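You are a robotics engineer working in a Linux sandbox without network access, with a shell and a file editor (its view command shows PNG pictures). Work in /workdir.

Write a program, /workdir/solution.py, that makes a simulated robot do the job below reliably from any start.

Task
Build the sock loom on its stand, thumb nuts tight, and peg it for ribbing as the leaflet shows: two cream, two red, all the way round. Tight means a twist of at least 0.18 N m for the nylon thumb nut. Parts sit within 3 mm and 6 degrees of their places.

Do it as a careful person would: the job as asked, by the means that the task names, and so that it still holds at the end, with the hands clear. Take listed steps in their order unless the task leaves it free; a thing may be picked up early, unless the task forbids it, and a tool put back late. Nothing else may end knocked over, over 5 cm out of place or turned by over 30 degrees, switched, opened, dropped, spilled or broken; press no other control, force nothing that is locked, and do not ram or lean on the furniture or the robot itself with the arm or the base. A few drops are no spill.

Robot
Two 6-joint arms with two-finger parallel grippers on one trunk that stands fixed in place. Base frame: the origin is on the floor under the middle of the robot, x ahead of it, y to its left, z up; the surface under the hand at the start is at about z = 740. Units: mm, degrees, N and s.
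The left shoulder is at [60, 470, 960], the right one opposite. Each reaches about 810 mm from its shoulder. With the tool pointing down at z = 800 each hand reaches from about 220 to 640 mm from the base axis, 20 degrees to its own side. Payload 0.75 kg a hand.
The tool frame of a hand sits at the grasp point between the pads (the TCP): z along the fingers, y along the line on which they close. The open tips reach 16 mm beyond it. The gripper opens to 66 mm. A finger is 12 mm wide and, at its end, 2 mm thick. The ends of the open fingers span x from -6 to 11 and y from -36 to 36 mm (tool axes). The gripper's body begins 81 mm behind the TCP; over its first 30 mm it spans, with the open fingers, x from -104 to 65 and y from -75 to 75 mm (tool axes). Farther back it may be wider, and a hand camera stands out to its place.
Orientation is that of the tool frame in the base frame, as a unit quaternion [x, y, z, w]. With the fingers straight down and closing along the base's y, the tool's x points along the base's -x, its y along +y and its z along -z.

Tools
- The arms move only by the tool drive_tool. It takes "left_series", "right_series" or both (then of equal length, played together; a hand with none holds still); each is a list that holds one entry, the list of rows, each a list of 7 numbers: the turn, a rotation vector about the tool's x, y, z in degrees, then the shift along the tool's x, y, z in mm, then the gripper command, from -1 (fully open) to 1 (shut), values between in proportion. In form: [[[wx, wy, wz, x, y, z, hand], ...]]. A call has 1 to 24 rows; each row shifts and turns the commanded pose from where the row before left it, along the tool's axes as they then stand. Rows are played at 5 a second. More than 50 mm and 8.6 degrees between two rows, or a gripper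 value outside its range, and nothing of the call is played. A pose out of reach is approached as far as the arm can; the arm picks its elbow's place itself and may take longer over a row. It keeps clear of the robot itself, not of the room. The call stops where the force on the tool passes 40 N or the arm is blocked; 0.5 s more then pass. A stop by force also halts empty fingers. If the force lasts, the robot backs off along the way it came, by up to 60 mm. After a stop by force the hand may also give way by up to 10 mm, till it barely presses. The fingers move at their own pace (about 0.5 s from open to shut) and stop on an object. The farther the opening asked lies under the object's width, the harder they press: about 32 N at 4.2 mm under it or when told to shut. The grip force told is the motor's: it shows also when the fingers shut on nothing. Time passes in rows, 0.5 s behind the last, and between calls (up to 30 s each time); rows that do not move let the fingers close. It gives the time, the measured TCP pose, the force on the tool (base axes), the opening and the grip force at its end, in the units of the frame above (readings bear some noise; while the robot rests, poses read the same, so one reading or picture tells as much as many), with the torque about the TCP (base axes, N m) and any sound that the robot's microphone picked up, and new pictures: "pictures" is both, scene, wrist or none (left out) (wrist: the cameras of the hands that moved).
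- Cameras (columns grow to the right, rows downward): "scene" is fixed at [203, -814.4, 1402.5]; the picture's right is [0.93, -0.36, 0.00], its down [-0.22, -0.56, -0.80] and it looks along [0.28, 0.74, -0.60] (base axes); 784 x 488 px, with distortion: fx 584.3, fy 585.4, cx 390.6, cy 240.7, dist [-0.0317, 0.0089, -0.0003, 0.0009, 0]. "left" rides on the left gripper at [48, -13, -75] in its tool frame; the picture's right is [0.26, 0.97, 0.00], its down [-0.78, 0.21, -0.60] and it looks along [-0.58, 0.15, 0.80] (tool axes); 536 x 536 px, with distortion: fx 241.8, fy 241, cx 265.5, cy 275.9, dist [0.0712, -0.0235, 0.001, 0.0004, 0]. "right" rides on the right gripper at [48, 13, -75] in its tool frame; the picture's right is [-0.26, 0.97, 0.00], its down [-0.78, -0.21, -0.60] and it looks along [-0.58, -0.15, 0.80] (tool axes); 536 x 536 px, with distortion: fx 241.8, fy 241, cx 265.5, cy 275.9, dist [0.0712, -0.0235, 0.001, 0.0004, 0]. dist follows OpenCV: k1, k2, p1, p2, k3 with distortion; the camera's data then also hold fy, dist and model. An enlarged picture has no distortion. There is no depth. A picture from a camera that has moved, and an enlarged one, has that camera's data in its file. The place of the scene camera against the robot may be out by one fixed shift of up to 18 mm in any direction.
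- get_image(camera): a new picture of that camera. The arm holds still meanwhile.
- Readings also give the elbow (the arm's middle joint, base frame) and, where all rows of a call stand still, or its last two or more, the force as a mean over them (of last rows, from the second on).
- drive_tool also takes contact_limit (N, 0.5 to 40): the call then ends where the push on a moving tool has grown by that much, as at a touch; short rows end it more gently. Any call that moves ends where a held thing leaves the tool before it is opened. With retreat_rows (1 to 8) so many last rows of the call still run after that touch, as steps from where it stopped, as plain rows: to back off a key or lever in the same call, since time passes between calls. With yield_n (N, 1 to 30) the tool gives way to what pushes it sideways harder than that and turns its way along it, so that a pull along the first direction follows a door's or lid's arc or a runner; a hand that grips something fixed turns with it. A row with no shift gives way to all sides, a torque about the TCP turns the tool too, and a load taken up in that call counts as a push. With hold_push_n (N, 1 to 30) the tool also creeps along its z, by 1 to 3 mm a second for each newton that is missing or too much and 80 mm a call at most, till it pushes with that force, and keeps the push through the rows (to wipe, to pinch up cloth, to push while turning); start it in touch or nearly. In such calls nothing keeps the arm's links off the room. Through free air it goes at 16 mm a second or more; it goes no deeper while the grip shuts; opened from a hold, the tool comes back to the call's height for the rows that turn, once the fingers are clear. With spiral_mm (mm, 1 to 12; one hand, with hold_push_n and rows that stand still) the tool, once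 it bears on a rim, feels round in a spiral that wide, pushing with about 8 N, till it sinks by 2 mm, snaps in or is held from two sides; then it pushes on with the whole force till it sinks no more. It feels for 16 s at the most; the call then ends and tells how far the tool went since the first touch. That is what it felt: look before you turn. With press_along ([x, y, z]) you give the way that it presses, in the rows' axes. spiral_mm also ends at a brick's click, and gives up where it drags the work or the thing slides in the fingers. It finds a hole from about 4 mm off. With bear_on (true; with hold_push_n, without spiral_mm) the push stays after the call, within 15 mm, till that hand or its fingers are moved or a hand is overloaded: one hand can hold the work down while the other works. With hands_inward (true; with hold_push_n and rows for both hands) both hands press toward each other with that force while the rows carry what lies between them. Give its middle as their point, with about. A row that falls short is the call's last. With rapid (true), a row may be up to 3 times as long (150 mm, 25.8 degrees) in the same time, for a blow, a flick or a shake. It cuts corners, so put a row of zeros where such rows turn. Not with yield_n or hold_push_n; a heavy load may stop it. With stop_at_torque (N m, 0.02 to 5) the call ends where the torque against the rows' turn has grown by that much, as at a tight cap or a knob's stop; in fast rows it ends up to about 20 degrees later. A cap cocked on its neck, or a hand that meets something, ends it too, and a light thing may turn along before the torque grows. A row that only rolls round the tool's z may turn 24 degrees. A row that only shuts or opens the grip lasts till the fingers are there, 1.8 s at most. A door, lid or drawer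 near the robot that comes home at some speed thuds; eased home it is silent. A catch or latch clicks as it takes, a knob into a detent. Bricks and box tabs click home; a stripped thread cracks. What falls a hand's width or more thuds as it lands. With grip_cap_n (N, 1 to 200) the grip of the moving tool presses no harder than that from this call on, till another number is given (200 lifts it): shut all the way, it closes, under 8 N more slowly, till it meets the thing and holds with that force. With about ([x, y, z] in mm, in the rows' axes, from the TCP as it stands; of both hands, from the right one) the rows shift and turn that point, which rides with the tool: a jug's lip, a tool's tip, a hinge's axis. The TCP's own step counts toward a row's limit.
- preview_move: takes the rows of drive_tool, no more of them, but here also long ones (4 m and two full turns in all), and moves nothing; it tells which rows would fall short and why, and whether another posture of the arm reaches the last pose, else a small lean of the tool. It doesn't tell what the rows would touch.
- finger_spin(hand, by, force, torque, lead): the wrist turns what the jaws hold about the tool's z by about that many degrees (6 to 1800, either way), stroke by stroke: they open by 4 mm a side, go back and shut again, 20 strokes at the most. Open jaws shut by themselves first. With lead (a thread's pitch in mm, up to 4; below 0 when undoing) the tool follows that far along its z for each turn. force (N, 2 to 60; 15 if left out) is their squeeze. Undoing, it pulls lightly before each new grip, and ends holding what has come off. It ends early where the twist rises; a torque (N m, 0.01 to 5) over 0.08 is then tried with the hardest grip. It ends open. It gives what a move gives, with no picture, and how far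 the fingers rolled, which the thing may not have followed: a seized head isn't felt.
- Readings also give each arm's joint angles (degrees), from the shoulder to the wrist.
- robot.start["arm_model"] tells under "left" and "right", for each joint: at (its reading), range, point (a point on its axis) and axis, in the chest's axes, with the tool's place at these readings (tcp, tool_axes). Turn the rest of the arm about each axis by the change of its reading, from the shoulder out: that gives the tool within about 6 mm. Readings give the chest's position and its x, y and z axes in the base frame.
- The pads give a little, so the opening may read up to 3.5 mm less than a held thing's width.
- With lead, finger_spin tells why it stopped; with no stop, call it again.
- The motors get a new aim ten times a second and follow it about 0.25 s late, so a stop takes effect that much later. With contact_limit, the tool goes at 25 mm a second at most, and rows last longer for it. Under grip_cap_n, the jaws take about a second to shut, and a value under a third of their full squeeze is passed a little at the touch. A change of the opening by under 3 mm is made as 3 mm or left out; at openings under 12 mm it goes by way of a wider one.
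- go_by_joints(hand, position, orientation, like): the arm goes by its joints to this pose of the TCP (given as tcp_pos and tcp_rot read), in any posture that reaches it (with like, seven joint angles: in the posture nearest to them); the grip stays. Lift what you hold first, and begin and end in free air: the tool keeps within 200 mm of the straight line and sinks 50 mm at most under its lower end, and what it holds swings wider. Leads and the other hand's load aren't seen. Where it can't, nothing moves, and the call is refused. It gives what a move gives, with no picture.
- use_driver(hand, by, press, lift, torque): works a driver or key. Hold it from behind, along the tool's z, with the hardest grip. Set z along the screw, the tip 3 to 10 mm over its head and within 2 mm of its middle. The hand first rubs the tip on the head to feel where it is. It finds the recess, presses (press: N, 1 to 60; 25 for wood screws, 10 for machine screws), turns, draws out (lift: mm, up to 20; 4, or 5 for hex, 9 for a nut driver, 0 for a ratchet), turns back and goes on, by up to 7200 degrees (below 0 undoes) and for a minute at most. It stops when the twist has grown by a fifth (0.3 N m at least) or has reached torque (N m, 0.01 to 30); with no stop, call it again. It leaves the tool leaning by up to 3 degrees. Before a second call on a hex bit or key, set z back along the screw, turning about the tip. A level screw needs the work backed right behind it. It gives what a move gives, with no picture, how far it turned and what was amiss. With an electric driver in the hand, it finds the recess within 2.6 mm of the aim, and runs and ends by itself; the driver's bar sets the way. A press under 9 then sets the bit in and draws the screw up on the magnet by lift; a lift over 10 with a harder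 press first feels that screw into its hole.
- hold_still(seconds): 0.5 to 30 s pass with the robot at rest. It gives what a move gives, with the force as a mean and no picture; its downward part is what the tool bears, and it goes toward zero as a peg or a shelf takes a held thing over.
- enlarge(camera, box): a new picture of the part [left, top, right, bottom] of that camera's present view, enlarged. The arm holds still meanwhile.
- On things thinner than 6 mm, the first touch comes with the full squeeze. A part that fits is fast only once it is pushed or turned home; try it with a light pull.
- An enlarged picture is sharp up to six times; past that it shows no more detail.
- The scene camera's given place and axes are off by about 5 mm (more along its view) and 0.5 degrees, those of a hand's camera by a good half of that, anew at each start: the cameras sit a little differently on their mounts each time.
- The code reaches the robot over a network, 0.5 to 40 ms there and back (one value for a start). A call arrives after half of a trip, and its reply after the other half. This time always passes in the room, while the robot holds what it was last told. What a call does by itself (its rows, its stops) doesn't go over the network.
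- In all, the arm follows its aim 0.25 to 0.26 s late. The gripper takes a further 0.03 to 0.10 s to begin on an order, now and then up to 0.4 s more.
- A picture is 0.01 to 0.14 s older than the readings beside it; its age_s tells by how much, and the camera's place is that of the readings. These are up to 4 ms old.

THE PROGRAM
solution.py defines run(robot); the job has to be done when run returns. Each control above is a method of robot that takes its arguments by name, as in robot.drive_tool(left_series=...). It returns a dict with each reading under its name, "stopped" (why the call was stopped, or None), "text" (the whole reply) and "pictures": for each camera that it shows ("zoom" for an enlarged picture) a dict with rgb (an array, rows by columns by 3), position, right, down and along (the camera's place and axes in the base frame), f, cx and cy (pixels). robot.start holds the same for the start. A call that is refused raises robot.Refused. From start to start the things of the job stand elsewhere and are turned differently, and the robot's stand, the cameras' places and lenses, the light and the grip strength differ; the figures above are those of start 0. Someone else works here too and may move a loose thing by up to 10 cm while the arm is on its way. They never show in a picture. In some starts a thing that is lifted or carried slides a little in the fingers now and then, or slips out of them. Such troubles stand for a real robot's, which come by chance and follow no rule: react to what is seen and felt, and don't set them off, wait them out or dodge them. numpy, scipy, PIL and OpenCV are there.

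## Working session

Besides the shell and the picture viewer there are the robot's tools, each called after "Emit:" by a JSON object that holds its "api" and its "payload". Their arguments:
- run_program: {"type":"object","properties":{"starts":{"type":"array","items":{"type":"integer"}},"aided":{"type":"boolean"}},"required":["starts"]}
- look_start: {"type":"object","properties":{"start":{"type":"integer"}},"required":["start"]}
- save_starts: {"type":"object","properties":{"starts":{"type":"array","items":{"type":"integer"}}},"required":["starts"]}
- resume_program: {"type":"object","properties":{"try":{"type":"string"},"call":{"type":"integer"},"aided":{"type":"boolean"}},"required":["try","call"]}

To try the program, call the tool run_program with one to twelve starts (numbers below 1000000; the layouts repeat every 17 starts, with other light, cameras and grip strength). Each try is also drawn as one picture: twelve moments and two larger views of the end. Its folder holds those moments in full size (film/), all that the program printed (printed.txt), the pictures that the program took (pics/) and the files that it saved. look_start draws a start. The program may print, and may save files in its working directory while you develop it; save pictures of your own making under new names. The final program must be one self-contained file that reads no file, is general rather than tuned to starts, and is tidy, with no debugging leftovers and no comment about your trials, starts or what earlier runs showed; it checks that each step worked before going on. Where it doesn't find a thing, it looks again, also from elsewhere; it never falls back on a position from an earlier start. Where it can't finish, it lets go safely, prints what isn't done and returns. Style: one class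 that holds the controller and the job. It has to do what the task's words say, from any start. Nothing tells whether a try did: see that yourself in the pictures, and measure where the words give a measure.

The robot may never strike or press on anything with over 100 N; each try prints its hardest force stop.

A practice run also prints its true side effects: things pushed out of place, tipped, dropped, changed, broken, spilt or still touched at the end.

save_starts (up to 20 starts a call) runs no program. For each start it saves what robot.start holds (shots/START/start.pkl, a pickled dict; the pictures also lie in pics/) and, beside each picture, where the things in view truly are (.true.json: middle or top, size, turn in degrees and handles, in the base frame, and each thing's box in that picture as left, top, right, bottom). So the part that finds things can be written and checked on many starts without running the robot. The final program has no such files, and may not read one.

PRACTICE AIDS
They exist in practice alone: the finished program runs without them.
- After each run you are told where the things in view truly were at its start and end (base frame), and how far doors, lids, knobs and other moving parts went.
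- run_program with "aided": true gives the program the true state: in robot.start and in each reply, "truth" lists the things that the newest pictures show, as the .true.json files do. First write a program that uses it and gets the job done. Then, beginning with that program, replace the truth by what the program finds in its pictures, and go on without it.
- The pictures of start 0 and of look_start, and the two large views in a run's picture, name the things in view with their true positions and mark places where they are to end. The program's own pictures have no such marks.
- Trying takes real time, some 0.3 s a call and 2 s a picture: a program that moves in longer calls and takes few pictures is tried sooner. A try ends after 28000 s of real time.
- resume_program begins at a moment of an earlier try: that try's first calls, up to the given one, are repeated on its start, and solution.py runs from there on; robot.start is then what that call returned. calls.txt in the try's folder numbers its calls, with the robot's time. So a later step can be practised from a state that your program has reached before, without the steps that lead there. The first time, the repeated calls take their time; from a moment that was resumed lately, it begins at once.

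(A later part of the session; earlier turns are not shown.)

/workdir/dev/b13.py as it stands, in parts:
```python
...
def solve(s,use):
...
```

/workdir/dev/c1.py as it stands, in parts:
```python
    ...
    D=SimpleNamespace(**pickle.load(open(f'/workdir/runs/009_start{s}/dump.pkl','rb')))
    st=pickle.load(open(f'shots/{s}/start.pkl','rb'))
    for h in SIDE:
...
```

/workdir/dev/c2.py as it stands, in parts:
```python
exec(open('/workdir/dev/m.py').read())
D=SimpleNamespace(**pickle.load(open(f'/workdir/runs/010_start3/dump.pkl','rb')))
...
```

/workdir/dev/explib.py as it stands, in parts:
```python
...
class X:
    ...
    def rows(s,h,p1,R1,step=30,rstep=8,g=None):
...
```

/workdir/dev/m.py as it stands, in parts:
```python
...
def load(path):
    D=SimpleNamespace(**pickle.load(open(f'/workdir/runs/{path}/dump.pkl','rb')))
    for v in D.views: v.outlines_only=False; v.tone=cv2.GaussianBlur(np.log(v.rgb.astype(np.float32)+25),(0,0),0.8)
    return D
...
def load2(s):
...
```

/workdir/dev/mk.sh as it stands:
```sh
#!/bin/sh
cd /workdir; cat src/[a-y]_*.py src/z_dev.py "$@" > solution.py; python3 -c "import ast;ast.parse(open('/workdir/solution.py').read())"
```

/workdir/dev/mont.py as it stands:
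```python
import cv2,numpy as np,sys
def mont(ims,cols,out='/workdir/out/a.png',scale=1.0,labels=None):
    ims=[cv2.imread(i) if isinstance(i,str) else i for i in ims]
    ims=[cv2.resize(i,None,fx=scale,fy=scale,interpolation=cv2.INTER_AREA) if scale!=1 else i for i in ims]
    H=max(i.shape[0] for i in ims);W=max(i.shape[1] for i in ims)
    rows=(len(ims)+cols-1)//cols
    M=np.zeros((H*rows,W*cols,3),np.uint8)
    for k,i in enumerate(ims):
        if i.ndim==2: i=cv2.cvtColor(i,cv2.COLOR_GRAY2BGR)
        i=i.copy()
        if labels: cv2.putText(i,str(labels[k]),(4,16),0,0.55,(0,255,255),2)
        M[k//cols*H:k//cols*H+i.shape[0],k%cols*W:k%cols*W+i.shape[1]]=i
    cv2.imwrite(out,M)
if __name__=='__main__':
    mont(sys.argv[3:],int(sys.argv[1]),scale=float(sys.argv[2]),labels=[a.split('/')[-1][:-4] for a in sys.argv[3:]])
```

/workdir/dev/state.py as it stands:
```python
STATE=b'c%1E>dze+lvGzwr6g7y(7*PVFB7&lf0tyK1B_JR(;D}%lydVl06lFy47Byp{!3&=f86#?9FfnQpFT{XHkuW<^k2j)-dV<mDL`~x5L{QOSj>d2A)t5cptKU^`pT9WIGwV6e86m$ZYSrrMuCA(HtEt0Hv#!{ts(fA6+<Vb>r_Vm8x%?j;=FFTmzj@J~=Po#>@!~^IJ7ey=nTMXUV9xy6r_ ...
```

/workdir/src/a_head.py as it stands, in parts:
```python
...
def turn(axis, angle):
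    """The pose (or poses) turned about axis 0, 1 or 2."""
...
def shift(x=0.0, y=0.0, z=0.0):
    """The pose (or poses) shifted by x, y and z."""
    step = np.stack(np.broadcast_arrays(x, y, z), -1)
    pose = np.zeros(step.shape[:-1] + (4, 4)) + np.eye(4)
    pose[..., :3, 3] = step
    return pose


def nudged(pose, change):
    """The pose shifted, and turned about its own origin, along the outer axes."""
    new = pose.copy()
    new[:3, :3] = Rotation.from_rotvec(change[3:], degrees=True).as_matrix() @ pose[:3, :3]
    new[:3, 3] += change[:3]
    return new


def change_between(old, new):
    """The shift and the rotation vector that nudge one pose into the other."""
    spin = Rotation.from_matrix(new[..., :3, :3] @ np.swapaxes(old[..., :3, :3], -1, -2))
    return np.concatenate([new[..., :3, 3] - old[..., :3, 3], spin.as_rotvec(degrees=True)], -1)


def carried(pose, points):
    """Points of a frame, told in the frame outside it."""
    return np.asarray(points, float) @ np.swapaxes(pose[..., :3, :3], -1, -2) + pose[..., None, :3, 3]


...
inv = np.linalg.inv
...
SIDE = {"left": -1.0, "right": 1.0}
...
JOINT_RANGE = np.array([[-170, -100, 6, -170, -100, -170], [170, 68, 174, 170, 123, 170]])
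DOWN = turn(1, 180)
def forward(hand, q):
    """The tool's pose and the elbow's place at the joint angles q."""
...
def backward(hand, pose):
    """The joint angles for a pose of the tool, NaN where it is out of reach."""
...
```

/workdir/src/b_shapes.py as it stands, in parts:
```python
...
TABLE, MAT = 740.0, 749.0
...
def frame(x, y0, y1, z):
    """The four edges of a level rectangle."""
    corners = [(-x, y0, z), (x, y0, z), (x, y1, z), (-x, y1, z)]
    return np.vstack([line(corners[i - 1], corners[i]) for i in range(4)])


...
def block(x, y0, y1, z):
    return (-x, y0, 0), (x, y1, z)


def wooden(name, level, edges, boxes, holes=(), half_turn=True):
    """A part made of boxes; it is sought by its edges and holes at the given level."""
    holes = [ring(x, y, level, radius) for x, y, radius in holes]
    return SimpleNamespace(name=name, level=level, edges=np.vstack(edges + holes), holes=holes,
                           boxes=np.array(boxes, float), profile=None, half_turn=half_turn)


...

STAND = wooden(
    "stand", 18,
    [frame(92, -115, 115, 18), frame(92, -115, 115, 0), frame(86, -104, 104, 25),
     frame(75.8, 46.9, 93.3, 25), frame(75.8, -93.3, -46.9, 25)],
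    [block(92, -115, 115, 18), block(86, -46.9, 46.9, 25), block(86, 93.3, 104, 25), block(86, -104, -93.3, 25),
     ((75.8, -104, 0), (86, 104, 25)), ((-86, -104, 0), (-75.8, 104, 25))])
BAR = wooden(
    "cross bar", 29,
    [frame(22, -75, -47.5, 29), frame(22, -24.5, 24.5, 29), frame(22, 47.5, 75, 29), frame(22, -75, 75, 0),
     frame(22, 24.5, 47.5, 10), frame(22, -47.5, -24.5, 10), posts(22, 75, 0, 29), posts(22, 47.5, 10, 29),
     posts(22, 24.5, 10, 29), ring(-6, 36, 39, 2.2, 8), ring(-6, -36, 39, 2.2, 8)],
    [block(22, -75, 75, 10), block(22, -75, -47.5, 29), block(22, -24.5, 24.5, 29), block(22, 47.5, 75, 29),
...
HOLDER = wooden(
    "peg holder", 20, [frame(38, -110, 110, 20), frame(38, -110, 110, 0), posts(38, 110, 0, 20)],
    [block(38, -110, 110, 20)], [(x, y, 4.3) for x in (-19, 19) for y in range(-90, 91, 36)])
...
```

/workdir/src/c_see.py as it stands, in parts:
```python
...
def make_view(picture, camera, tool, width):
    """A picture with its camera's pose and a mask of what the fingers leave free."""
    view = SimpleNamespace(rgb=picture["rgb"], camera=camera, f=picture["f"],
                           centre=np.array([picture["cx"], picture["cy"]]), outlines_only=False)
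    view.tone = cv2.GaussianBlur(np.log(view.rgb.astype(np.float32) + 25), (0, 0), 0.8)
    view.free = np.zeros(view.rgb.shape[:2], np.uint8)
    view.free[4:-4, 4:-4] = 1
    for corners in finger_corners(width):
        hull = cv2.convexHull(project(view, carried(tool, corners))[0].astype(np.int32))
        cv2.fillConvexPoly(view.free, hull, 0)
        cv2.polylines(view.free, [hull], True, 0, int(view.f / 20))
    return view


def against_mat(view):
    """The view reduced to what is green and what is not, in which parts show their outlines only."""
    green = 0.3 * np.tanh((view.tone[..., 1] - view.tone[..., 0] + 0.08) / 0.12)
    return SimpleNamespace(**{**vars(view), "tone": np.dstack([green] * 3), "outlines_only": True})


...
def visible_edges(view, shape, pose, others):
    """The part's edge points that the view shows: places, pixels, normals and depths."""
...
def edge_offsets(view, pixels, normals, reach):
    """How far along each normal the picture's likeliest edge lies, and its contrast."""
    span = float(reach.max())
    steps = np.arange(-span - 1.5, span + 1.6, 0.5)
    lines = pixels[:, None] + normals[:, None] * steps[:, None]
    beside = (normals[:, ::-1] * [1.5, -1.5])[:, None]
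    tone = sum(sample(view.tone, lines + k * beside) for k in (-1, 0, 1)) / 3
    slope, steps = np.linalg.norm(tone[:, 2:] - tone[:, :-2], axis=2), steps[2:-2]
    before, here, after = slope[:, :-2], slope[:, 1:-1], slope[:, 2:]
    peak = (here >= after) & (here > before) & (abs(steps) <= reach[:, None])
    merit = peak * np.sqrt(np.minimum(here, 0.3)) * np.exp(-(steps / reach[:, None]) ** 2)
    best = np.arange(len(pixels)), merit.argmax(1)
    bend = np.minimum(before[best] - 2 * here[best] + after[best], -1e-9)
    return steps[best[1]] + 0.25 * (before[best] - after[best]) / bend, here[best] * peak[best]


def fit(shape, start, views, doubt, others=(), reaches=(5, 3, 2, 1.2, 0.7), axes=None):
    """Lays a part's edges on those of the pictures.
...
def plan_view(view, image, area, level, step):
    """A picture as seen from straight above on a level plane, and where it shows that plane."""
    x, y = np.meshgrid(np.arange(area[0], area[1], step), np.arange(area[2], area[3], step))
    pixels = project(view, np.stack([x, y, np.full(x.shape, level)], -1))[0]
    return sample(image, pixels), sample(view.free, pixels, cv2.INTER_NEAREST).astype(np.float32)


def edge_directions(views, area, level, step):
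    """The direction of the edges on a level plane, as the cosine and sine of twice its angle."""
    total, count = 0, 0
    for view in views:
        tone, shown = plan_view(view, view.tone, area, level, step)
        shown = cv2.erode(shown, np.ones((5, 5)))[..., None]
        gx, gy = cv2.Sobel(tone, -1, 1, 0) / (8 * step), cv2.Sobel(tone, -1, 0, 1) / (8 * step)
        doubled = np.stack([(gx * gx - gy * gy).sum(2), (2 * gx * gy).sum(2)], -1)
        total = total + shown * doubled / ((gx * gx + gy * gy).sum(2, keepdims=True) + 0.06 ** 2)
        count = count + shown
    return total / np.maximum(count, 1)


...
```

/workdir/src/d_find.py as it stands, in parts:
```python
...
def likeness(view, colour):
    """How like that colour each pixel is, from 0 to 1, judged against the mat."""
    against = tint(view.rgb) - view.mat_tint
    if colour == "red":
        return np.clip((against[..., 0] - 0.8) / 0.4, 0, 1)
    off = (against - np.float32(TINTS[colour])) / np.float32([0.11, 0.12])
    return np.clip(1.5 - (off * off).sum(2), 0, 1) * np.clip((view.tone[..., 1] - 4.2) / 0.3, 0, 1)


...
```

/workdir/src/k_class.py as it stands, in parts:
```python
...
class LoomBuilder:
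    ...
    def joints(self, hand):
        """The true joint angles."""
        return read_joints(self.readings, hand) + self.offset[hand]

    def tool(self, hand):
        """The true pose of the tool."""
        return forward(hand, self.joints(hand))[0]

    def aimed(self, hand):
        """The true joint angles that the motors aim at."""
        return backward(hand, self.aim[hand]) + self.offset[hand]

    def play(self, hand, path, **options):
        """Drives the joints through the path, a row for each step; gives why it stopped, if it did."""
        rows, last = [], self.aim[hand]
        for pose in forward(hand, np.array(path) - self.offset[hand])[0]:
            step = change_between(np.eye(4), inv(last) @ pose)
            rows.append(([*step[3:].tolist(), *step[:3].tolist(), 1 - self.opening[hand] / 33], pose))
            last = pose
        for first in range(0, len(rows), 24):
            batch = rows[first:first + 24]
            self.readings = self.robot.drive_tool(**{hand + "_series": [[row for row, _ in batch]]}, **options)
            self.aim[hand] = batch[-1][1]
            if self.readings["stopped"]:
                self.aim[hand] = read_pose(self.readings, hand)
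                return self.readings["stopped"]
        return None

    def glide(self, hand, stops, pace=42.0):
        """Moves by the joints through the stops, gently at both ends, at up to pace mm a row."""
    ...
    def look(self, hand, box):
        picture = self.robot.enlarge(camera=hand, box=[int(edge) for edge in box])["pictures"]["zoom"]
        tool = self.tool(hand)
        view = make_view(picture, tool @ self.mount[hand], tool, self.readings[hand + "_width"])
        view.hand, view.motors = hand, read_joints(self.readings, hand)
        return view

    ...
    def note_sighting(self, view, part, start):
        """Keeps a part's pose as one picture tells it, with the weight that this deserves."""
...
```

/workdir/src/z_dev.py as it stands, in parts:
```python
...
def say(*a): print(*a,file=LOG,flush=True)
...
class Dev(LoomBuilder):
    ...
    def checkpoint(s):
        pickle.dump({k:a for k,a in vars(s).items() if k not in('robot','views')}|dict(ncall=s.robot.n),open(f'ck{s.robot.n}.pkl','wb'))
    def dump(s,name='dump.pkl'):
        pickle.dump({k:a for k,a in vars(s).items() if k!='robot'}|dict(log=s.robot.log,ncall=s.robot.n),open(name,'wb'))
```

```bash
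cd /workdir; cat > dev/xl.py <<'E'
PINCH=np.array([3.5,0,9.])
DEAD=np.array([.28,.75,.4,.24,.26,.3])
def grasp(z,yaw,tilt=0,x=0,y=0): return shift(x,y,z)@turn(2,yaw)@turn(1,-tilt)@DOWN@shift(*-PINCH)
def quat(p): return Rotation.from_matrix(p[:3,:3]).as_quat().tolist()
class X(Dev):
    def lag(s,h): return s.aimed(h)-s.joints(h)
    def tell(s,h,tag,target=None):
        r=s.readings
        say(f'{s.robot.n} {tag} t={r["time"]} p',s.tool(h)[:3,3],'sag',s.sag[h],'F',r[h+'_wrist_force'],'w',r[h+'_width'],r[h+'_grip_force'],'' if target is None else change_between(target,s.tool(h)))
    def extra(s):
        say('   >',' | '.join(l for l in s.readings['text'].split('\n') if not l.startswith(('left_','right_','chest','time','truth','left joints','right joints')))[:700])
    def resync(s,h):
        m=forward(h,s.joints(h)+s.sag[h]-s.offset[h])[0]
        s.readings=s.robot.go_by_joints(hand=h,position=m[:3,3].tolist(),orientation=quat(m)); s.aim[h]=m
    def follow(s,h,Q,learn=.8,**o):
        Q=np.array([s.joints(h),*Q]); way=np.clip(np.diff(Q,axis=0)*(len(Q)-1)/.1,-1,1)
        r=s.play(h,Q[1:]+s.sag[h]+DEAD*way,**o)
        if not r: s.sag[h]=s.sag[h]+learn*(Q[-1]-s.joints(h))
        return r
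    def line(s,h,pose,pace=8.,**o):
        a=s.tool(h); ch=change_between(a,pose); n=int(np.ceil(max(np.linalg.norm(ch[:3])/pace,np.linalg.norm(ch[3:])/5)))+1
        st=np.minimum(np.arange(n)[::-1]+1,2); f=np.cumsum(st)/st.sum()
        return s.follow(h,backward(h,np.array([nudged(a,ch*k) for k in f])),**o)
    def go(s,h,pose):
        s.glide(h,[backward(h,pose)+s.sag[h]])
    def grip(s,h,w,**o):
        s.opening[h]=w; return s.play(h,[s.aimed(h)],**o)
    def trim(s,h,held,target,tol=.3):
        "held: pose of the point in the tool; target: where it should land by the shoulder alone"
        for k in range(5):
            q=s.joints(h); q1=q.copy(); I=[1,3,4,5]
            for it in range(3):
                P=forward(h,q1)[0]@held; e=change_between(P,target)
                J=change_between(P,forward(h,q1+.01*np.eye(6))[0]@held).T/.01
                W=np.array([1,1,1,.05,.05,1.]); q1[I]+=np.linalg.lstsq(J[:,I]*W[:,None],e*W,rcond=None)[0]
            d=q1-q; q2=q.copy(); q2[1]=q1[1]; e=change_between(forward(h,q2)[0]@held,target)
            say('   trim',k,e,d)
            if np.linalg.norm(e[:2])<tol and abs(e[5])<.3: break
            d[1]=0; d[abs(d)<.04]=0
            s.follow(h,[q+d/2,q+d],learn=.7)
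        return q2
E
cat > dev/x2.py <<'E'
def run(robot):
    b=X(robot,STATE,86); h='left'; b.sag={k:np.array([0,-.8,-.4,0,0,0.]) for k in SIDE}
    try:
        for k in SIDE: b.resync(k); say(k,b.lag(k))
        S=b.stand.pose; bars=b.parts[4:6]
        for bar,goal,G in ((bars[0],S@shift(0,70,18)@turn(2,-90),grasp(20,180,0)),(bars[1],S@shift(0,-70,18)@turn(2,90),grasp(20,-180+0,0))):
            # tool x lies along the bar's length
            best=None
            for tilt in (0,10,-10,20,-20,30,-30,35,-35):
                for yaw in (90,-90):
                    G=grasp(20,yaw,tilt); Q=backward(h,np.array([bar.pose@G,goal@G,shift(z=60)@goal@G]))
                    if best is None and np.all((Q>JOINT_RANGE[0]+[0,0,19,0,0,10])&(Q<JOINT_RANGE[1]-10)): best=G; say('grasp',yaw,tilt,Q)
            G=best; T=bar.pose@G
            b.go(h,shift(z=90)@T); b.tell(h,'above',shift(z=90)@T)
            b.line(h,shift(z=45)@T,12); b.tell(h,'above',shift(z=45)@T)
            v=b.look(h,(118,60,418,360)); r=fit(BAR,bar.pose,[v],[3,3,.5,.01,.01,2],reaches=(4,2,1,.7)); say('refit',change_between(bar.pose,r.pose),r.share,r.count); bar.pose=r.pose; T=bar.pose@G
            b.line(h,shift(z=20)@T,8); b.tell(h,'near',shift(z=20)@T)
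            b.line(h,T,6); b.tell(h,'at',T)
            b.grip(h,0); b.tell(h,'shut',T)
            held=inv(b.tool(h))@bar.pose
            b.line(h,shift(z=70)@T,12); b.tell(h,'lift',shift(z=70)@T)
            U=goal@inv(held)
            b.go(h,shift(z=60)@U); b.tell(h,'over',shift(z=60)@U)
            b.line(h,shift(z=30)@U,8); b.tell(h,'over',shift(z=30)@U)
            v=b.look(h,(68,0,468,400))
            r=fit(BAR,b.tool(h)@held,[v],[2,2,2,2,2,2],reaches=(4,2,1,.7)); say('in hand',change_between(b.tool(h)@held,r.pose),r.share,r.count); held=inv(b.tool(h))@r.pose
            r2=fit(STAND,S,[v],[2,2,.5,.01,.01,1],others=[SimpleNamespace(shape=BAR,pose=r.pose)]+[p for p in bars if p is not bar],reaches=(3,2,1,.7)); say('stand',change_between(S,r2.pose),r2.share,r2.count)
            goal=r2.pose@inv(S)@goal; U=goal@inv(held)
            b.line(h,shift(z=18)@U,5); b.tell(h,'near',shift(z=18)@U)
            b.line(h,shift(z=11)@U,3); b.tell(h,'hover',shift(z=11)@U)
            q=b.trim(h,held,shift(z=6)@goal); b.tell(h,'trimmed',U)
            q0=b.joints(h); b.follow(h,[q0+(q-q0)*k/3 for k in (1,2,3,4)],learn=0); b.tell(h,'landed',U)
            b.line(h,shift(z=-4)@U,4,learn=0); b.tell(h,'pushed',U)
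            b.follow(h,[b.joints(h)]*2,learn=0); b.tell(h,'relaxed',U)
            b.grip(h,60); b.tell(h,'open',U); bar.pose=goal
            b.line(h,shift(z=70)@U,12); b.tell(h,'up',shift(z=70)@U)
            v=b.look(h,(68,0,468,400)); r=fit(BAR,bar.pose,[v],[3,3,3,2,2,2],reaches=(4,2,1,.7)); say('placed',change_between(bar.pose,r.pose),r.share,r.count); bar.pose=r.pose
            b.grip(h,66)
        b.checkpoint()
    except Exception: say(traceback.format_exc())
    finally: b.dump()
E
python3 - <<'E'
import re
s=open('/workdir/src/k_class.py').read()
old=s[s.index("        rows, last = [], self.aim[hand]\n"):s.index("        for first in range(0, len(rows), 24):")]
new='''        rows, last, stops = [], self.aim[hand], np.array([self.aimed(hand), *path]) - self.offset[hand]
        for a, b in zip(stops, stops[1:]):
            step = change_between(last, forward(hand, b)[0])
            count = 1 + int(max(np.linalg.norm(step[:3]) / 46, np.linalg.norm(step[3:]) / 8))
            for pose in forward(hand, np.linspace(a, b, count + 1)[1:])[0]:
                step = change_between(np.eye(4), inv(last) @ pose)
                rows.append(([*step[3:].tolist(), *step[:3].tolist(), 1 - self.opening[hand] / 33], pose))
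                last = pose
'''
open('/workdir/src/k_class.py','w').write(s.replace(old,new))
E
dev/mk.sh dev/state.py dev/xl.py dev/x2.py
```

```text
(no output)
```

Emit:
{"api": "resume_program", "payload": {"try": "009_start3", "call": 86, "aided": false}}

```text
start 3: the program ran to its end; ended at 121 s after 22 calls; force stops 0; side effects: none; picture: runs/011_start3/film.png
truly, at the start (base frame, mm): loom cross bar middle [345.0, 227.0, 768.0], turned -130.0 degrees; loom cross bar middle [595.0, 258.0, 768.0], turned -178.0 degrees; loom rail middle [491.0, -257.0, 759.0], turned 88.0 degrees; loom rail middle [575.0, -255.0, 759.0], turned -90.0 degrees; knit peg middle [472.0, -417.0, 775.0], turned 164.0 degrees; knit peg middle [528.0, -273.0, 775.0], turned 1.0 degrees; purl peg middle [390.0, -438.0, 766.0], turned 152.0 degrees; purl peg middle [524.0, -400.0, 775.0], turned -163.0 degrees; knit peg middle [529.0, -367.0, 775.0], turned -110.0 degrees; knit peg middle [382.0, -136.0, 775.0], turned 101.0 degrees; purl peg middle [434.0, -345.0, 781.0], turned -77.0 degrees; purl peg middle [634.0, -251.0, 766.0], turned -94.0 degrees; knit peg middle [368.0, -213.0, 775.0], turned -69.0 degrees; knit peg middle [635.0, -296.0, 766.0], turned -36.0 degrees; purl peg middle [367.0, -330.0, 775.0], turned -29.0 degrees; purl peg middle [608.0, -147.0, 775.0], turned 125.0 degrees
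truly, at the end (base frame, mm): loom cross bar middle [435.0, 90.0, 786.0], turned 90.0 degrees; loom cross bar middle [595.0, 258.0, 768.0], turned -178.0 degrees; loom rail middle [491.0, -257.0, 759.0], turned 88.0 degrees; loom rail middle [575.0, -255.0, 759.0], turned -90.0 degrees; knit peg middle [472.0, -417.0, 775.0], turned 164.0 degrees; knit peg middle [528.0, -273.0, 775.0], turned 1.0 degrees; purl peg middle [390.0, -438.0, 766.0], turned 152.0 degrees; purl peg middle [524.0, -400.0, 775.0], turned -163.0 degrees; knit peg middle [529.0, -367.0, 775.0], turned -110.0 degrees; knit peg middle [382.0, -136.0, 775.0], turned 101.0 degrees; purl peg middle [434.0, -345.0, 781.0], turned -77.0 degrees; purl peg middle [634.0, -251.0, 766.0], turned -94.0 degrees; knit peg middle [368.0, -213.0, 775.0], turned -69.0 degrees; knit peg middle [635.0, -296.0, 766.0], turned -36.0 degrees; purl peg middle [367.0, -330.0, 775.0], turned -29.0 degrees; purl peg middle [608.0, -147.0, 775.0], turned 125.0 degrees
```

```bash
cd /workdir; cat $(ls -d runs/* | tail -1)/log.txt
```

```text
left [ 0.  -0.8 -0.4  0.   0.   0. ]
right [-0.   -0.78 -0.44 -0.    0.02 -0.  ]
grasp -90 0 [[  40.72   25.14  114.18   -0.     40.68    0.44]
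 [  45.71   46.67   68.52   -0.     64.82 -134.14]
 [  45.71   41.74   65.58   -0.     72.68 -134.14]]
89 above t=96.3 p [344.62 228.49 870.58] sag [ 0.  -0.8 -0.4  0.   0.   0. ] F [-5.5, 6.1, 0.2] w 65.9 0.0 [-1.07  4.36  1.59  0.12  0.37  0.05]
90 above t=97.9 p [346.22 224.23 823.05] sag [ 0.   -1.13 -0.04  0.12 -0.42 -0.14] F [3.1, -0.7, 3.0] w 65.9 0.0 [ 0.53  0.1  -0.94  0.4   0.29  0.08]
refit [ 0.2   1.14  0.21 -0.   -0.    0.03] 0.9753086419753086 316
92 near t=99.3 p [345.46 224.2  798.66] sag [-0.05 -1.18 -0.06 -0.1  -0.25 -0.06] F [1.1, -2.7, 3.5] w 65.9 0.0 [-0.43 -1.07 -0.55 -0.22  0.03  0.04]
93 at t=100.9 p [345.68 225.06 779.15] sag [-0.12 -1.12 -0.2   0.01 -0.01 -0.01] F [1.0, -2.4, 3.6] w 65.9 0.0 [-0.22 -0.21 -0.06 -0.06 -0.21 -0.26]
94 shut t=102.3 p [345.99 225.43 779.08] sag [-0.12 -1.12 -0.2   0.01 -0.01 -0.01] F [2.7, -3.2, 6.9] w 43.3 32.7 [ 0.1   0.16 -0.12  0.09 -0.38 -0.21]
95 lift t=104.3 p [343.53 226.52 848.13] sag [-0.05 -1.09 -0.45 -0.33 -0.15  0.23] F [-1.4, -0.6, -7.4] w 43.3 33.1 [-2.37  1.25 -1.08  0.04  0.56  0.04]
96 over t=108.8 p [431.96  95.19 855.99] sag [-0.05 -1.09 -0.45 -0.33 -0.15  0.23] F [-9.3, 10.6, -1.0] w 43.4 33.1 [ 1.45  5.17  1.01  0.26 -0.3   0.88]
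97 over t=110.4 p [431.6   91.12 822.29] sag [-0.05 -1.32 -0.45  0.05  0.   -0.17] F [2.4, -1.7, 2.5] w 43.4 33.1 [ 1.09  1.1  -2.69  0.37 -0.24  0.33]
in hand [-0.13 -1.19 -0.42  0.33  0.14  0.03] 0.9440559440559441 270
stand [ 0.26 -0.94  0.   -0.    0.    0.33] 0.9 63
99 near t=111.6 p [429.13  90.31 811.55] sag [-0.11 -1.54 -0.33 -0.02 -0.21 -0.1 ] F [-0.4, -0.4, 1.6] w 43.4 33.2 [-1.3  -0.13 -1.84  0.22  0.33 -0.12]
100 hover t=112.7 p [430.44  90.44 806.4 ] sag [-0.13 -1.33 -0.75  0.04  0.3  -0.12] F [0.6, -0.8, 2.1] w 43.4 33.3 [ 0.01  0.01  0.02 -0.22 -0.32 -0.04]
   trim 0 [ 1.06 -1.15  0.03 -0.17 -0.06  0.04] [ 0.    0.55  0.    0.01 -0.39  0.03]
   trim 1 [-0.   -0.29  0.    0.05  0.13  0.01] [ 0.    0.5   0.    0.06 -0.05 -0.01]
101 trimmed t=113.7 p [431.32  89.79 805.96] sag [-0.12 -1.39 -0.69  0.02  0.2  -0.11] F [-2.4, 1.9, -1.3] w 43.4 33.3 [ 0.89 -0.64 10.58 -0.4  -0.47 -0.01]
102 landed t=115.2 p [429.78  90.89 800.58] sag [-0.12 -1.39 -0.69  0.02  0.2  -0.11] F [-7.9, 7.1, 0.9] w 43.4 32.5 [-0.66  0.45  5.2   0.09 -0.05 -0.11]
103 pushed t=116.6 p [430.93  89.98 797.44] sag [-0.12 -1.39 -0.69  0.02  0.2  -0.11] F [-3.0, 4.4, 9.4] w 43.4 33.1 [ 0.5  -0.46  2.06 -0.09 -0.03 -0.03]
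104 relaxed t=117.5 p [430.8   90.08 797.56] sag [-0.12 -1.39 -0.69  0.02  0.2  -0.11] F [-2.4, 3.5, -1.2] w 43.4 32.6 [ 0.37 -0.36  2.17 -0.06  0.04 -0.07]
105 open t=118.4 p [429.95  90.23 798.29] sag [-0.12 -1.39 -0.69  0.02  0.2  -0.11] F [-3.8, 3.2, -1.0] w 60.3 0.0 [-0.49 -0.2   2.91 -0.07  0.25 -0.03]
106 up t=120.4 p [429.58  91.17 864.83] sag [-0.15 -1.51 -0.57  0.09 -0.18 -0.16] F [0.9, -0.3, -5.3] w 60.3 0.0 [-0.85  0.73 -0.55  0.38  0.27  0.01]
placed [ 0.18 -0.19  2.54  0.46 -0.63 -0.06] 0.9130434782608695 315
Traceback (most recent call last):
  File "solution.py", line 681, in run
    G=best; T=bar.pose@G
              ~~~~~~~~^~
ValueError: matmul: Input operand 1 does not have enough dimensions (has 0, gufunc core with signature (n?,k),(k,m?)->(n?,m?) requires 1)
```

```bash
cd /workdir; cat > dev/c3.py <<'E'
exec(open('/workdir/dev/m.py').read())
names=['stand','peg holder','rail','cross bar']
for s in (0,1,2,3,4,5,7,8,9,10,11,16):
    D=load2(s)
    b=LoomBuilder(SimpleNamespace(start=pickle.load(open(f'shots/{s}/start.pkl','rb')))); parts=D.parts
    for v in D.views:
        for p in parts: b.note_sighting(v,p,p.pose)
    doubt=np.r_[[1.5,1.5,1.5,3,2,5,3,3,3,.4,.4,.4]*2,[50,50,10]*len(parts),3,[3]*4,[3]*3]
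    idx=[[id(p) for p in parts].index(id(t.part)) for t in b.sightings]
    def misses(x):
        P=x[24:24+3*len(parts)].reshape(-1,3); z=x[-8]; k=x[-7:-3]; dz=np.r_[0,x[-3:]]
        poses=[nudged(p.pose,[a,c,MAT+z+dz[names.index(p.shape.name)]-p.pose[2,3],0,0,d]) for p,(a,c,d) in zip(parts,P)]
        out=[x/doubt]
        for i,h in enumerate(SIDE):
            I=[j for j,t in enumerate(b.sightings) if t.hand==h]; S=[b.sightings[j] for j in I]
            M=np.array([t.pose for t in S]); M[:,:3,3]*=1+k[[names.index(t.part.shape.name) for t in S]][:,None]/100
            told=forward(h,np.array([t.motors for t in S])+x[12*i:][:6])[0]@nudged(b.stated_mount[h],x[12*i+6:][:6])@M
            out.append(([t.weight for t in S]@change_between(np.array([poses[idx[j]] for j in I]),told)[...,None]).ravel())
        return np.concatenate(out)
    x=least_squares(misses,np.zeros(len(doubt)),loss='soft_l1').x
    print(s,'z',x[-8].round(2),'scale%',x[-7:-3],'dz',x[-3:],np.sqrt((misses(x)[len(x):].reshape(-1,6)**2).mean(0)),'mount',x[6:9],x[18:21])
E
python3 dev/c3.py
```

```text
0 z 1.48 scale% [-0.18 -0.06 -0.22  0.77] dz [ 1.61  1.73 -0.28] [0.87 0.93 1.01 1.09 1.31 0.45] mount [ 0.59 -0.82  2.31] [-4.27  0.18 -0.52]
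1 z -0.62 scale% [-0.38  0.09 -0.12  0.31] dz [0.43 0.48 0.93] [0.61 0.57 0.71 1.11 0.82 0.48] mount [-2.25  2.69  6.86] [-2.28 -1.49  1.16]
2 z -0.25 scale% [-0.1   0.4   0.27  0.47] dz [ 0.75  0.63 -0.02] [1.11 0.72 0.82 0.97 0.98 0.47] mount [ 0.98 -0.82  0.49] [ 1.24  0.75 -0.24]
3 z 0.53 scale% [-0.42  0.12 -0.17  0.26] dz [-0.09  0.06  1.3 ] [0.77 0.72 0.78 1.01 1.13 0.45] mount [-1.96  1.17  5.19] [ 0.41  0.33 -0.56]
4 z -1.01 scale% [-0.39  0.27 -0.01  0.16] dz [0.51 0.02 0.6 ] [0.66 0.69 0.73 1.15 0.73 0.51] mount [-2.1   0.69  3.25] [-3.55  3.06 -1.64]
5 z -1.47 scale% [-0.09  0.23 -0.01  0.25] dz [1.34 1.26 0.16] [0.78 0.64 0.84 0.66 0.8  0.43] mount [-1.46  3.47  2.11] [-0.68 -0.75 -2.08]
7 z 0.1 scale% [-0.55  0.13 -0.02  0.38] dz [ 0.69  0.72 -0.12] [1.09 1.16 0.82 1.09 1.16 0.62] mount [-1.44 -0.08 -3.22] [ 1.04  0.7  -1.87]
8 z -0.56 scale% [-0.35  0.34  0.13  0.54] dz [ 1.55  1.4  -0.07] [0.93 1.11 1.09 1.19 1.32 0.71] mount [-3.6  -1.07  3.54] [ 2.46 -0.46 -0.31]
9 z -1.37 scale% [-0.34  0.12 -0.04  0.13] dz [0.63 0.21 0.77] [0.75 0.69 0.7  0.79 0.89 0.42] mount [-0.24 -1.99 -0.69] [ 1.89  2.81 -3.89]
10 z 0.51 scale% [-0.47  0.08 -0.12  0.36] dz [ 1.66  1.57 -0.28] [1.64 1.08 0.89 0.95 1.   0.69] mount [-3.86 -0.01  4.12] [-0.61 -2.1  -0.48]
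11 z 0.17 scale% [-0.3   0.23  0.    0.13] dz [1.45 1.23 0.36] [0.82 0.98 0.86 1.01 1.   0.53] mount [-1.3   1.32  2.13] [ 0.12 -2.41  2.35]
16 z -1.58 scale% [-0.18  0.15 -0.02  0.27] dz [1.42 0.75 0.31] [0.77 0.74 0.84 0.86 0.93 0.59] mount [ 4.13 -1.81  0.12] [-2.68 -0.57 -3.23]
```

```bash
cd /workdir; python3 - <<'E'
s=open('src/c_see.py').read()
s=s.replace("view.tone = cv2.GaussianBlur(np.log(view.rgb.astype(np.float32) + 25), (0, 0), 0.8)","view.tone = cv2.GaussianBlur(view.rgb.astype(np.float32) + 25, (0, 0), 0.8)")
s=s.replace("green = 0.3 * np.tanh((view.tone[..., 1] - view.tone[..., 0] + 0.08) / 0.12)","green = 1 + 0.3 * np.tanh((np.log(view.tone[..., 1] / view.tone[..., 0]) + 0.08) / 0.12)")
s=s.replace("""    slope, steps = np.linalg.norm(tone[:, 2:] - tone[:, :-2], axis=2), steps[2:-2]
    before, here, after = slope[:, :-2], slope[:, 1:-1], slope[:, 2:]
""","""    slope, level, steps = tone[:, 2:] - tone[:, :-2], tone[:, 2:-2] + 1e-3, steps[2:-2]
    before, here, after = (np.linalg.norm(part / level, axis=2) for part in (slope[:, :-2], slope[:, 1:-1], slope[:, 2:]))
""")
s=s.replace("tone, shown = plan_view(view, view.tone, area, level, step)","tone, shown = plan_view(view, np.log(view.tone), area, level, step)")
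open('src/c_see.py','w').write(s)
s=open('src/d_find.py').read()
s=s.replace("np.clip((view.tone[..., 1] - 4.2) / 0.3, 0, 1)","np.clip((view.tone[..., 1] - 67) / 23, 0, 1)")
open('src/d_find.py','w').write(s)
s=open('dev/m.py').read()
s=s.replace("np.log(v.rgb.astype(np.float32)+25)","v.rgb.astype(np.float32)+25")
open('dev/m.py','w').write(s)
E
python3 dev/c3.py
```

```text
0 z 1.49 scale% [-0.25 -0.12 -0.3   0.61] dz [ 1.32  1.42 -0.36] [0.89 0.94 1.02 0.98 1.35 0.44] mount [ 0.66 -0.79  2.21] [-4.14  0.17 -0.25]
1 z -0.27 scale% [-0.5   0.02 -0.21  0.23] dz [-0.    0.08  0.66] [0.63 0.54 0.63 0.82 0.88 0.51] mount [-2.29  2.73  6.88] [-2.32 -1.63  1.24]
2 z -0.37 scale% [-0.18  0.27  0.15  0.39] dz [ 0.44  0.29 -0.1 ] [1.15 0.67 0.8  0.9  0.98 0.49] mount [ 0.98 -0.78  0.54] [1.46 0.59 0.01]
3 z 0.97 scale% [-0.54  0.05 -0.27  0.14] dz [-0.44 -0.24  1.04] [0.69 0.65 0.76 0.78 1.15 0.55] mount [-1.87  1.27  5.23] [ 0.27  0.26 -0.48]
4 z -0.72 scale% [-0.53  0.13 -0.15  0.08] dz [ 0.01 -0.37  0.39] [0.61 0.63 0.65 0.8  0.72 0.51] mount [-2.15  0.72  3.15] [-3.44  2.81 -1.42]
5 z -1.26 scale% [-0.22  0.13 -0.09  0.18] dz [ 0.9   0.79 -0.05] [0.74 0.64 0.84 0.75 0.81 0.43] mount [-1.48  3.5   2.07] [-0.81 -0.83 -1.81]
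7 z 0.4 scale% [-0.65  0.06 -0.09  0.29] dz [ 0.39  0.42 -0.35] [1.09 1.17 0.84 0.9  1.12 0.71] mount [-1.4  -0.07 -3.24] [ 0.95  0.63 -1.82]
8 z -0.75 scale% [-0.38  0.21 -0.01  0.44] dz [ 1.37  1.3  -0.12] [0.93 1.08 0.81 0.89 1.25 0.6 ] mount [-3.43 -1.26  3.49] [ 2.44 -0.88 -0.36]
9 z -1.12 scale% [-0.4   0.06 -0.13  0.08] dz [0.39 0.03 0.64] [0.77 0.7  0.64 0.77 0.79 0.43] mount [-0.08 -1.9  -0.7 ] [ 1.97  2.77 -3.8 ]
10 z 0.89 scale% [-0.64  0.02 -0.21  0.32] dz [ 1.02  1.   -0.65] [1.72 1.08 0.8  0.76 1.03 0.69] mount [-3.86  0.06  4.1 ] [-0.66 -2.42 -0.28]
11 z 0.37 scale% [-0.42  0.12 -0.14  0.08] dz [0.93 0.78 0.08] [0.82 1.02 0.81 0.88 1.01 0.55] mount [-1.31  1.31  2.11] [ 0.19 -2.55  2.68]
16 z -1.38 scale% [-0.3   0.09 -0.09  0.19] dz [0.97 0.38 0.12] [0.74 0.78 0.74 0.78 0.86 0.58] mount [ 4.18 -1.92 -0.  ] [-2.57 -0.55 -3.06]
```

```bash
cd /workdir; cat > dev/c4.py <<'E'
exec(open('/workdir/dev/m.py').read())
def refine(shape,idx,params,starts=(0,1,2,3,4,5,7,8,9,10,11,16)):
    H=0;g=0;cnt=0
    for s in starts:
        D=load2(s)
        for i in idx:
          for v in D.views:
            r=fit(shape,D.parts[i].pose,[v],[5,5,5,2,2,2],reaches=(3,2,1,1))
            if r.share<.75 or r.count<150: continue
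            pts,px,n,dep=visible_edges(v,shape,r.pose,()); sc=v.f/dep
            off,con=edge_offsets(v,px,n,np.clip(1.2*sc,2,40))
            pull=np.c_[n,-((px-v.centre)*n).sum(1)/v.f]*sc[:,None]@v.camera[:3,:3].T
            A=np.c_[pull,np.radians(np.cross(pts-r.pose[:3,3],pull))]
            L=carried(inv(r.pose),pts); pl=pull@r.pose[:3,:3]
            B=np.transpose([f(L,pl) for f in params.values()])
            w=np.clip(con/.06,0,1)*(con>.02)/(1+(off/1.)**2)**2
            A,B,off=A*w[:,None]**.5,B*w[:,None]**.5,off*w**.5
            Pm=lambda M:M-A@np.linalg.lstsq(A,M,rcond=None)[0]
            B=Pm(B); H=H+B.T@B; g=g+B.T@Pm(off); cnt+=1
    x=np.linalg.solve(H+5*np.eye(len(g)),g)
    print(cnt,{k:round(float(a),2) for k,a in zip(params,x)})
eq=lambda a,b:abs(abs(a)-b)<.01
X=lambda v,z:lambda L,p:(eq(L[:,0],v)&eq(L[:,2],z))*np.sign(L[:,0])*p[:,0]
Y=lambda v,z:lambda L,p:(eq(L[:,1],v)&eq(L[:,2],z))*np.sign(L[:,1])*p[:,1]
Z=lambda z:lambda L,p:eq(L[:,2],z)*p[:,2]
refine(STAND,[0],dict(x92t=X(92,18),y115t=Y(115,18),x92b=X(92,0),y115b=Y(115,0),z0=Z(0),z18=Z(18),x86=X(86,25),y104=Y(104,25),x75=X(75.8,25),y46=Y(46.9,25),y93=Y(93.3,25)))
E
python3 dev/c4.py; python3 - <<'E'
exec(open('/workdir/dev/m.py').read())
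D=load('011_start3'); 
mont([v.rgb[:,:,::-1] for v in D.views],3)
E
cat dev/mont.py
```

```text
268 {'x92t': 0.08, 'y115t': -0.04, 'x92b': -0.02, 'y115b': 0.08, 'z0': 0.45, 'z18': -0.1, 'x86': -0.01, 'y104': -0.11, 'x75': 0.1, 'y46': 0.02, 'y93': 0.04}
import cv2,numpy as np,sys
def mont(ims,cols,out='/workdir/out/a.png',scale=1.0,labels=None):
    ims=[cv2.imread(i) if isinstance(i,str) else i for i in ims]
    ims=[cv2.resize(i,None,fx=scale,fy=scale,interpolation=cv2.INTER_AREA) if scale!=1 else i for i in ims]
    H=max(i.shape[0] for i in ims);W=max(i.shape[1] for i in ims)
    rows=(len(ims)+cols-1)//cols
    M=np.zeros((H*rows,W*cols,3),np.uint8)
    for k,i in enumerate(ims):
        if i.ndim==2: i=cv2.cvtColor(i,cv2.COLOR_GRAY2BGR)
        i=i.copy()
        if labels: cv2.putText(i,str(labels[k]),(4,16),0,0.55,(0,255,255),2)
        M[k//cols*H:k//cols*H+i.shape[0],k%cols*W:k%cols*W+i.shape[1]]=i
    cv2.imwrite(out,M)
if __name__=='__main__':
    mont(sys.argv[3:],int(sys.argv[1]),scale=float(sys.argv[2]),labels=[a.split('/')[-1][:-4] for a in sys.argv[3:]])
```

View /workdir/out/a.png

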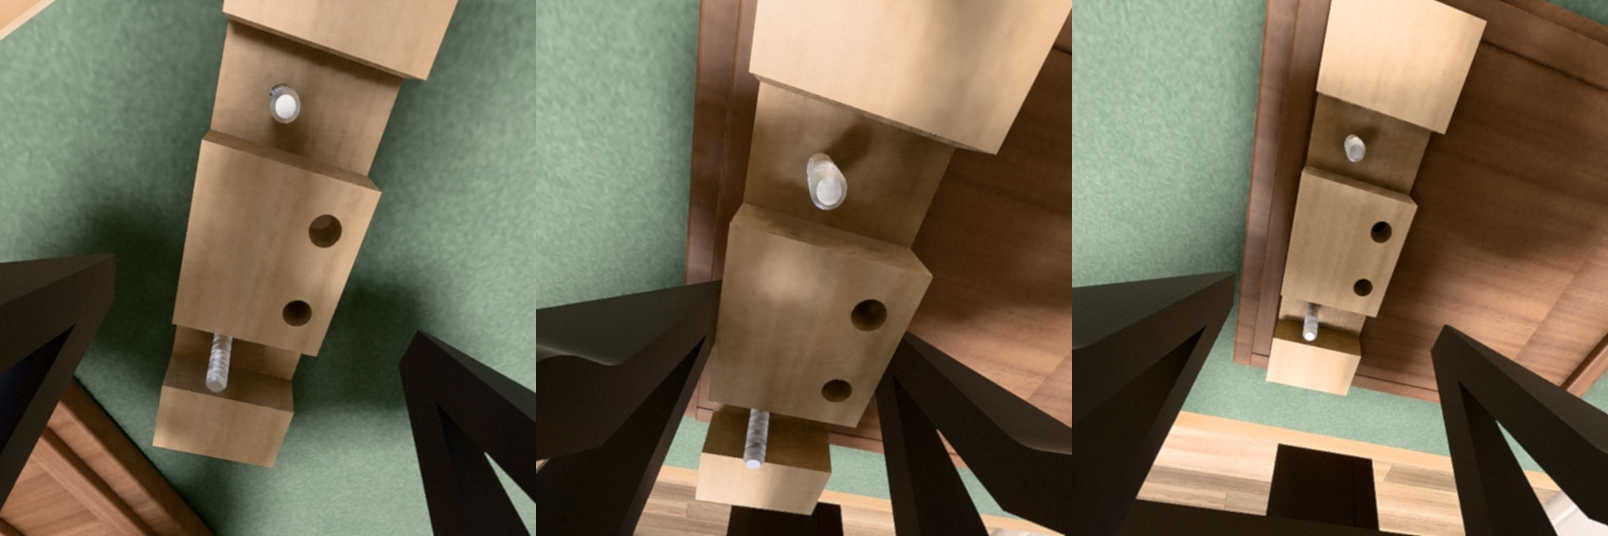

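```bash
cd /workdir; python3 - <<'E'
s=open('src/b_shapes.py').read()
a=s.index('STAND = wooden('); b=s.index('BAR = wooden(')
s=s[:a]+'''STAND = wooden(
    "stand", 18,
    [frame(91.7, -114.5, 114.5, 18), frame(91.7, -114.5, 114.5, 0.4), frame(85.6, -103.5, 103.5, 25),
     frame(75.6, 46.7, 92.9, 25), frame(75.6, -92.9, -46.7, 25)],
    [block(91.7, -114.5, 114.5, 18), block(85.6, -46.7, 46.7, 25), block(85.6, 92.9, 103.5, 25),
     block(85.6, -103.5, -92.9, 25), ((75.6, -103.5, 0), (85.6, 103.5, 25)), ((-85.6, -103.5, 0), (-75.6, 103.5, 25))])
'''+s[b:]
open('src/b_shapes.py','w').write(s)
E
cat > dev/c5.py <<'E'
exec(open('/workdir/dev/m.py').read())
ims=[]
for s in (0,1,2,3,4,5,7,8,9,10,11,16):
    D=load2(s); V=D.V; x,y,z=D.stand.pose[:3,3]; area=(x-260,x+340,y-600,y+620); L=[]
    for v in V:
        a,m=plan_view(v,v.rgb,area,z-9,2.4); a=a.astype('f4'); a[m==0]=np.nan; L.append(a)
    im=np.nan_to_num(np.nanmedian(L,0)).astype('u1'); ims.append(np.ascontiguousarray(im.transpose(1,0,2)[::-1,::-1,::-1]))
mont(ims,3,labels=(0,1,2,3,4,5,7,8,9,10,11,16))
E
python3 dev/c5.py 2>/dev/null
```

```text
(no output)
```

View /workdir/out/a.png

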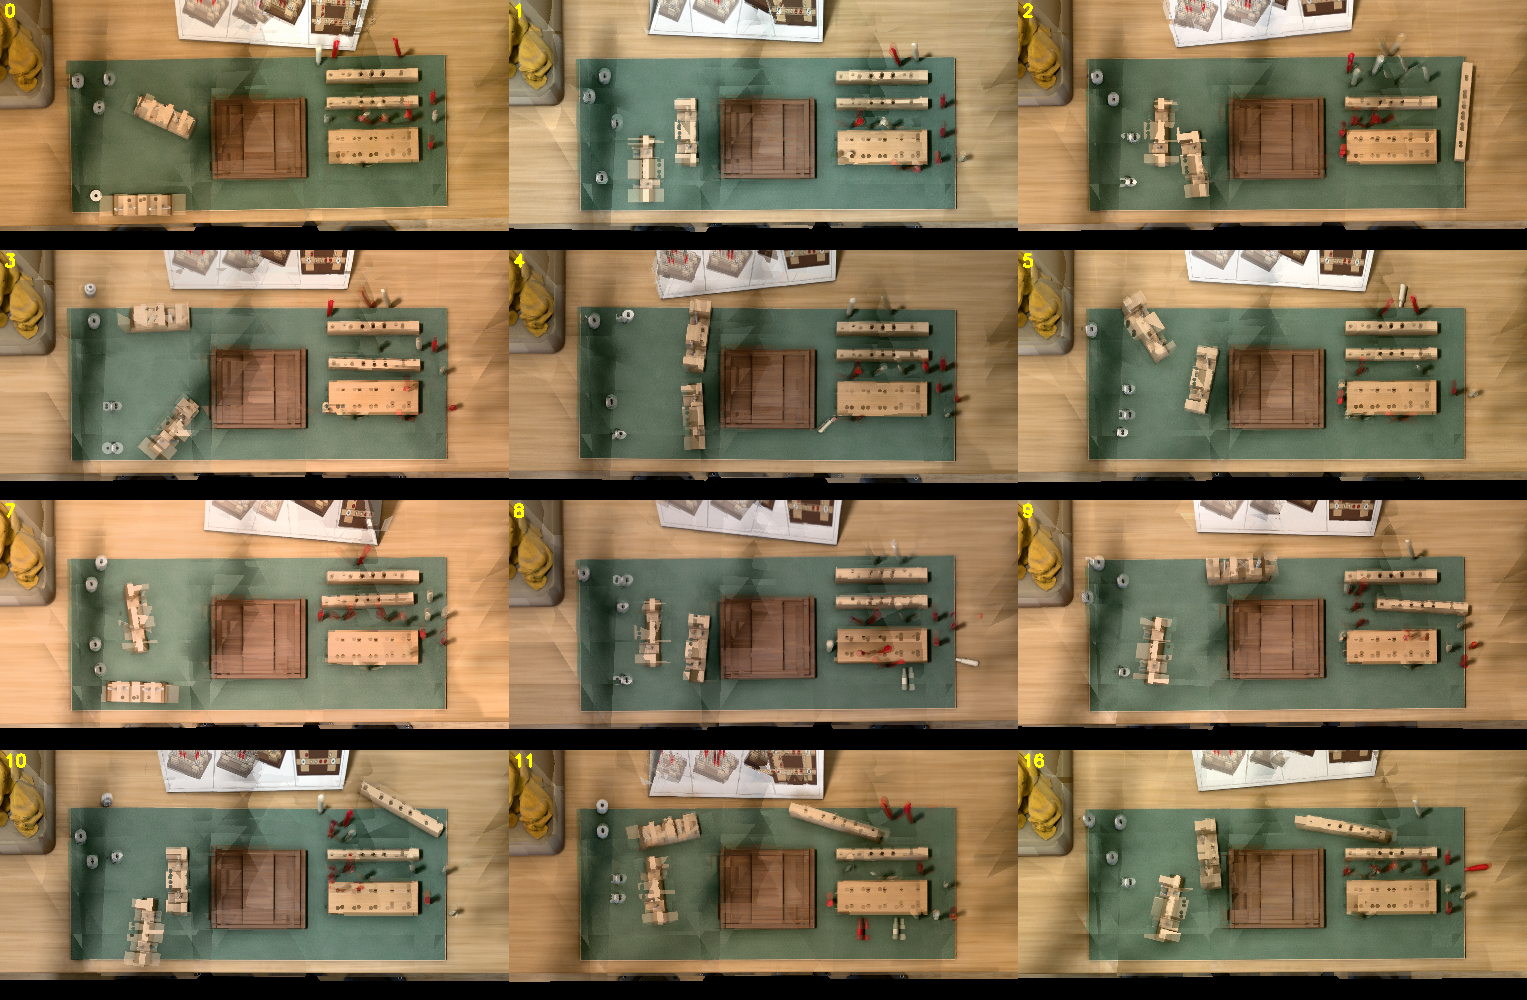

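```bash
cd /workdir; python3 - <<'E'
exec(open('/workdir/dev/m.py').read())
for s in (0,1,2,3,4,5,7,8,9,10,11,16):
    D=load2(s); x,y,_=D.stand.pose[:3,3]
    from collections import Counter
    print(s,dict(Counter((t['name'][:8],round(t['centre'][2]),round(t['tilt'])) for t in D.T)))
print(D.T[0])
E
```

```text
0 {('loom cro', 768, 0): 2, ('loom rai', 759, 0): 2, ('knit peg', 775, 0): 6, ('purl peg', 775, 0): 6}
1 {('loom cro', 768, 0): 2, ('loom rai', 759, 0): 2, ('knit peg', 781, 0): 1, ('knit peg', 775, 0): 4, ('purl peg', 775, 0): 6, ('knit peg', 766, 0): 1}
2 {('loom cro', 768, 0): 2, ('loom rai', 759, 0): 2, ('knit peg', 775, 0): 5, ('purl peg', 775, 0): 6, ('knit peg', 766, 0): 1}
3 {('loom cro', 768, 0): 2, ('loom rai', 759, 0): 2, ('knit peg', 775, 0): 5, ('purl peg', 766, 0): 2, ('purl peg', 775, 0): 3, ('purl peg', 781, 0): 1, ('knit peg', 766, 0): 1}
4 {('loom cro', 768, 0): 2, ('loom rai', 759, 0): 2, ('knit peg', 755, 88): 1, ('knit peg', 775, 0): 5, ('purl peg', 775, 0): 6}
5 {('loom cro', 768, 0): 2, ('loom rai', 759, 0): 2, ('knit peg', 746, 88): 1, ('knit peg', 775, 0): 4, ('purl peg', 775, 0): 6, ('knit peg', 766, 0): 1}
7 {('loom cro', 768, 0): 2, ('loom rai', 759, 0): 2, ('knit peg', 775, 0): 5, ('purl peg', 775, 0): 6, ('knit peg', 781, 0): 1}
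8 {('loom cro', 768, 0): 2, ('loom rai', 759, 0): 2, ('knit peg', 775, 0): 4, ('purl peg', 775, 0): 5, ('knit peg', 755, 88): 1, ('purl peg', 781, 0): 1, ('knit peg', 746, 88): 1}
9 {('loom cro', 768, 0): 2, ('loom rai', 759, 0): 2, ('knit peg', 775, 0): 6, ('purl peg', 775, 0): 4, ('purl peg', 781, 0): 1, ('purl peg', 766, 0): 1}
10 {('loom cro', 768, 0): 2, ('loom rai', 759, 0): 2, ('knit peg', 775, 0): 5, ('purl peg', 775, 0): 5, ('knit peg', 766, 0): 1, ('purl peg', 781, 0): 1}
11 {('loom cro', 768, 0): 2, ('loom rai', 759, 0): 2, ('knit peg', 755, 88): 1, ('knit peg', 775, 0): 5, ('purl peg', 775, 0): 5, ('purl peg', 755, 88): 1}
16 {('loom cro', 768, 0): 2, ('loom rai', 759, 0): 2, ('knit peg', 775, 0): 6, ('purl peg', 775, 0): 5, ('purl peg', 746, 88): 1}
{'name': 'loom cross bar', 'centre': [463.0, 80.0, 768.0], 'size': [44.0, 150.0, 39.0], 'yaw': 95.0, 'tilt': 0, 'foot_top_z': [749.0, 788.0], 'xy': array([466.45,  82.61])}
```

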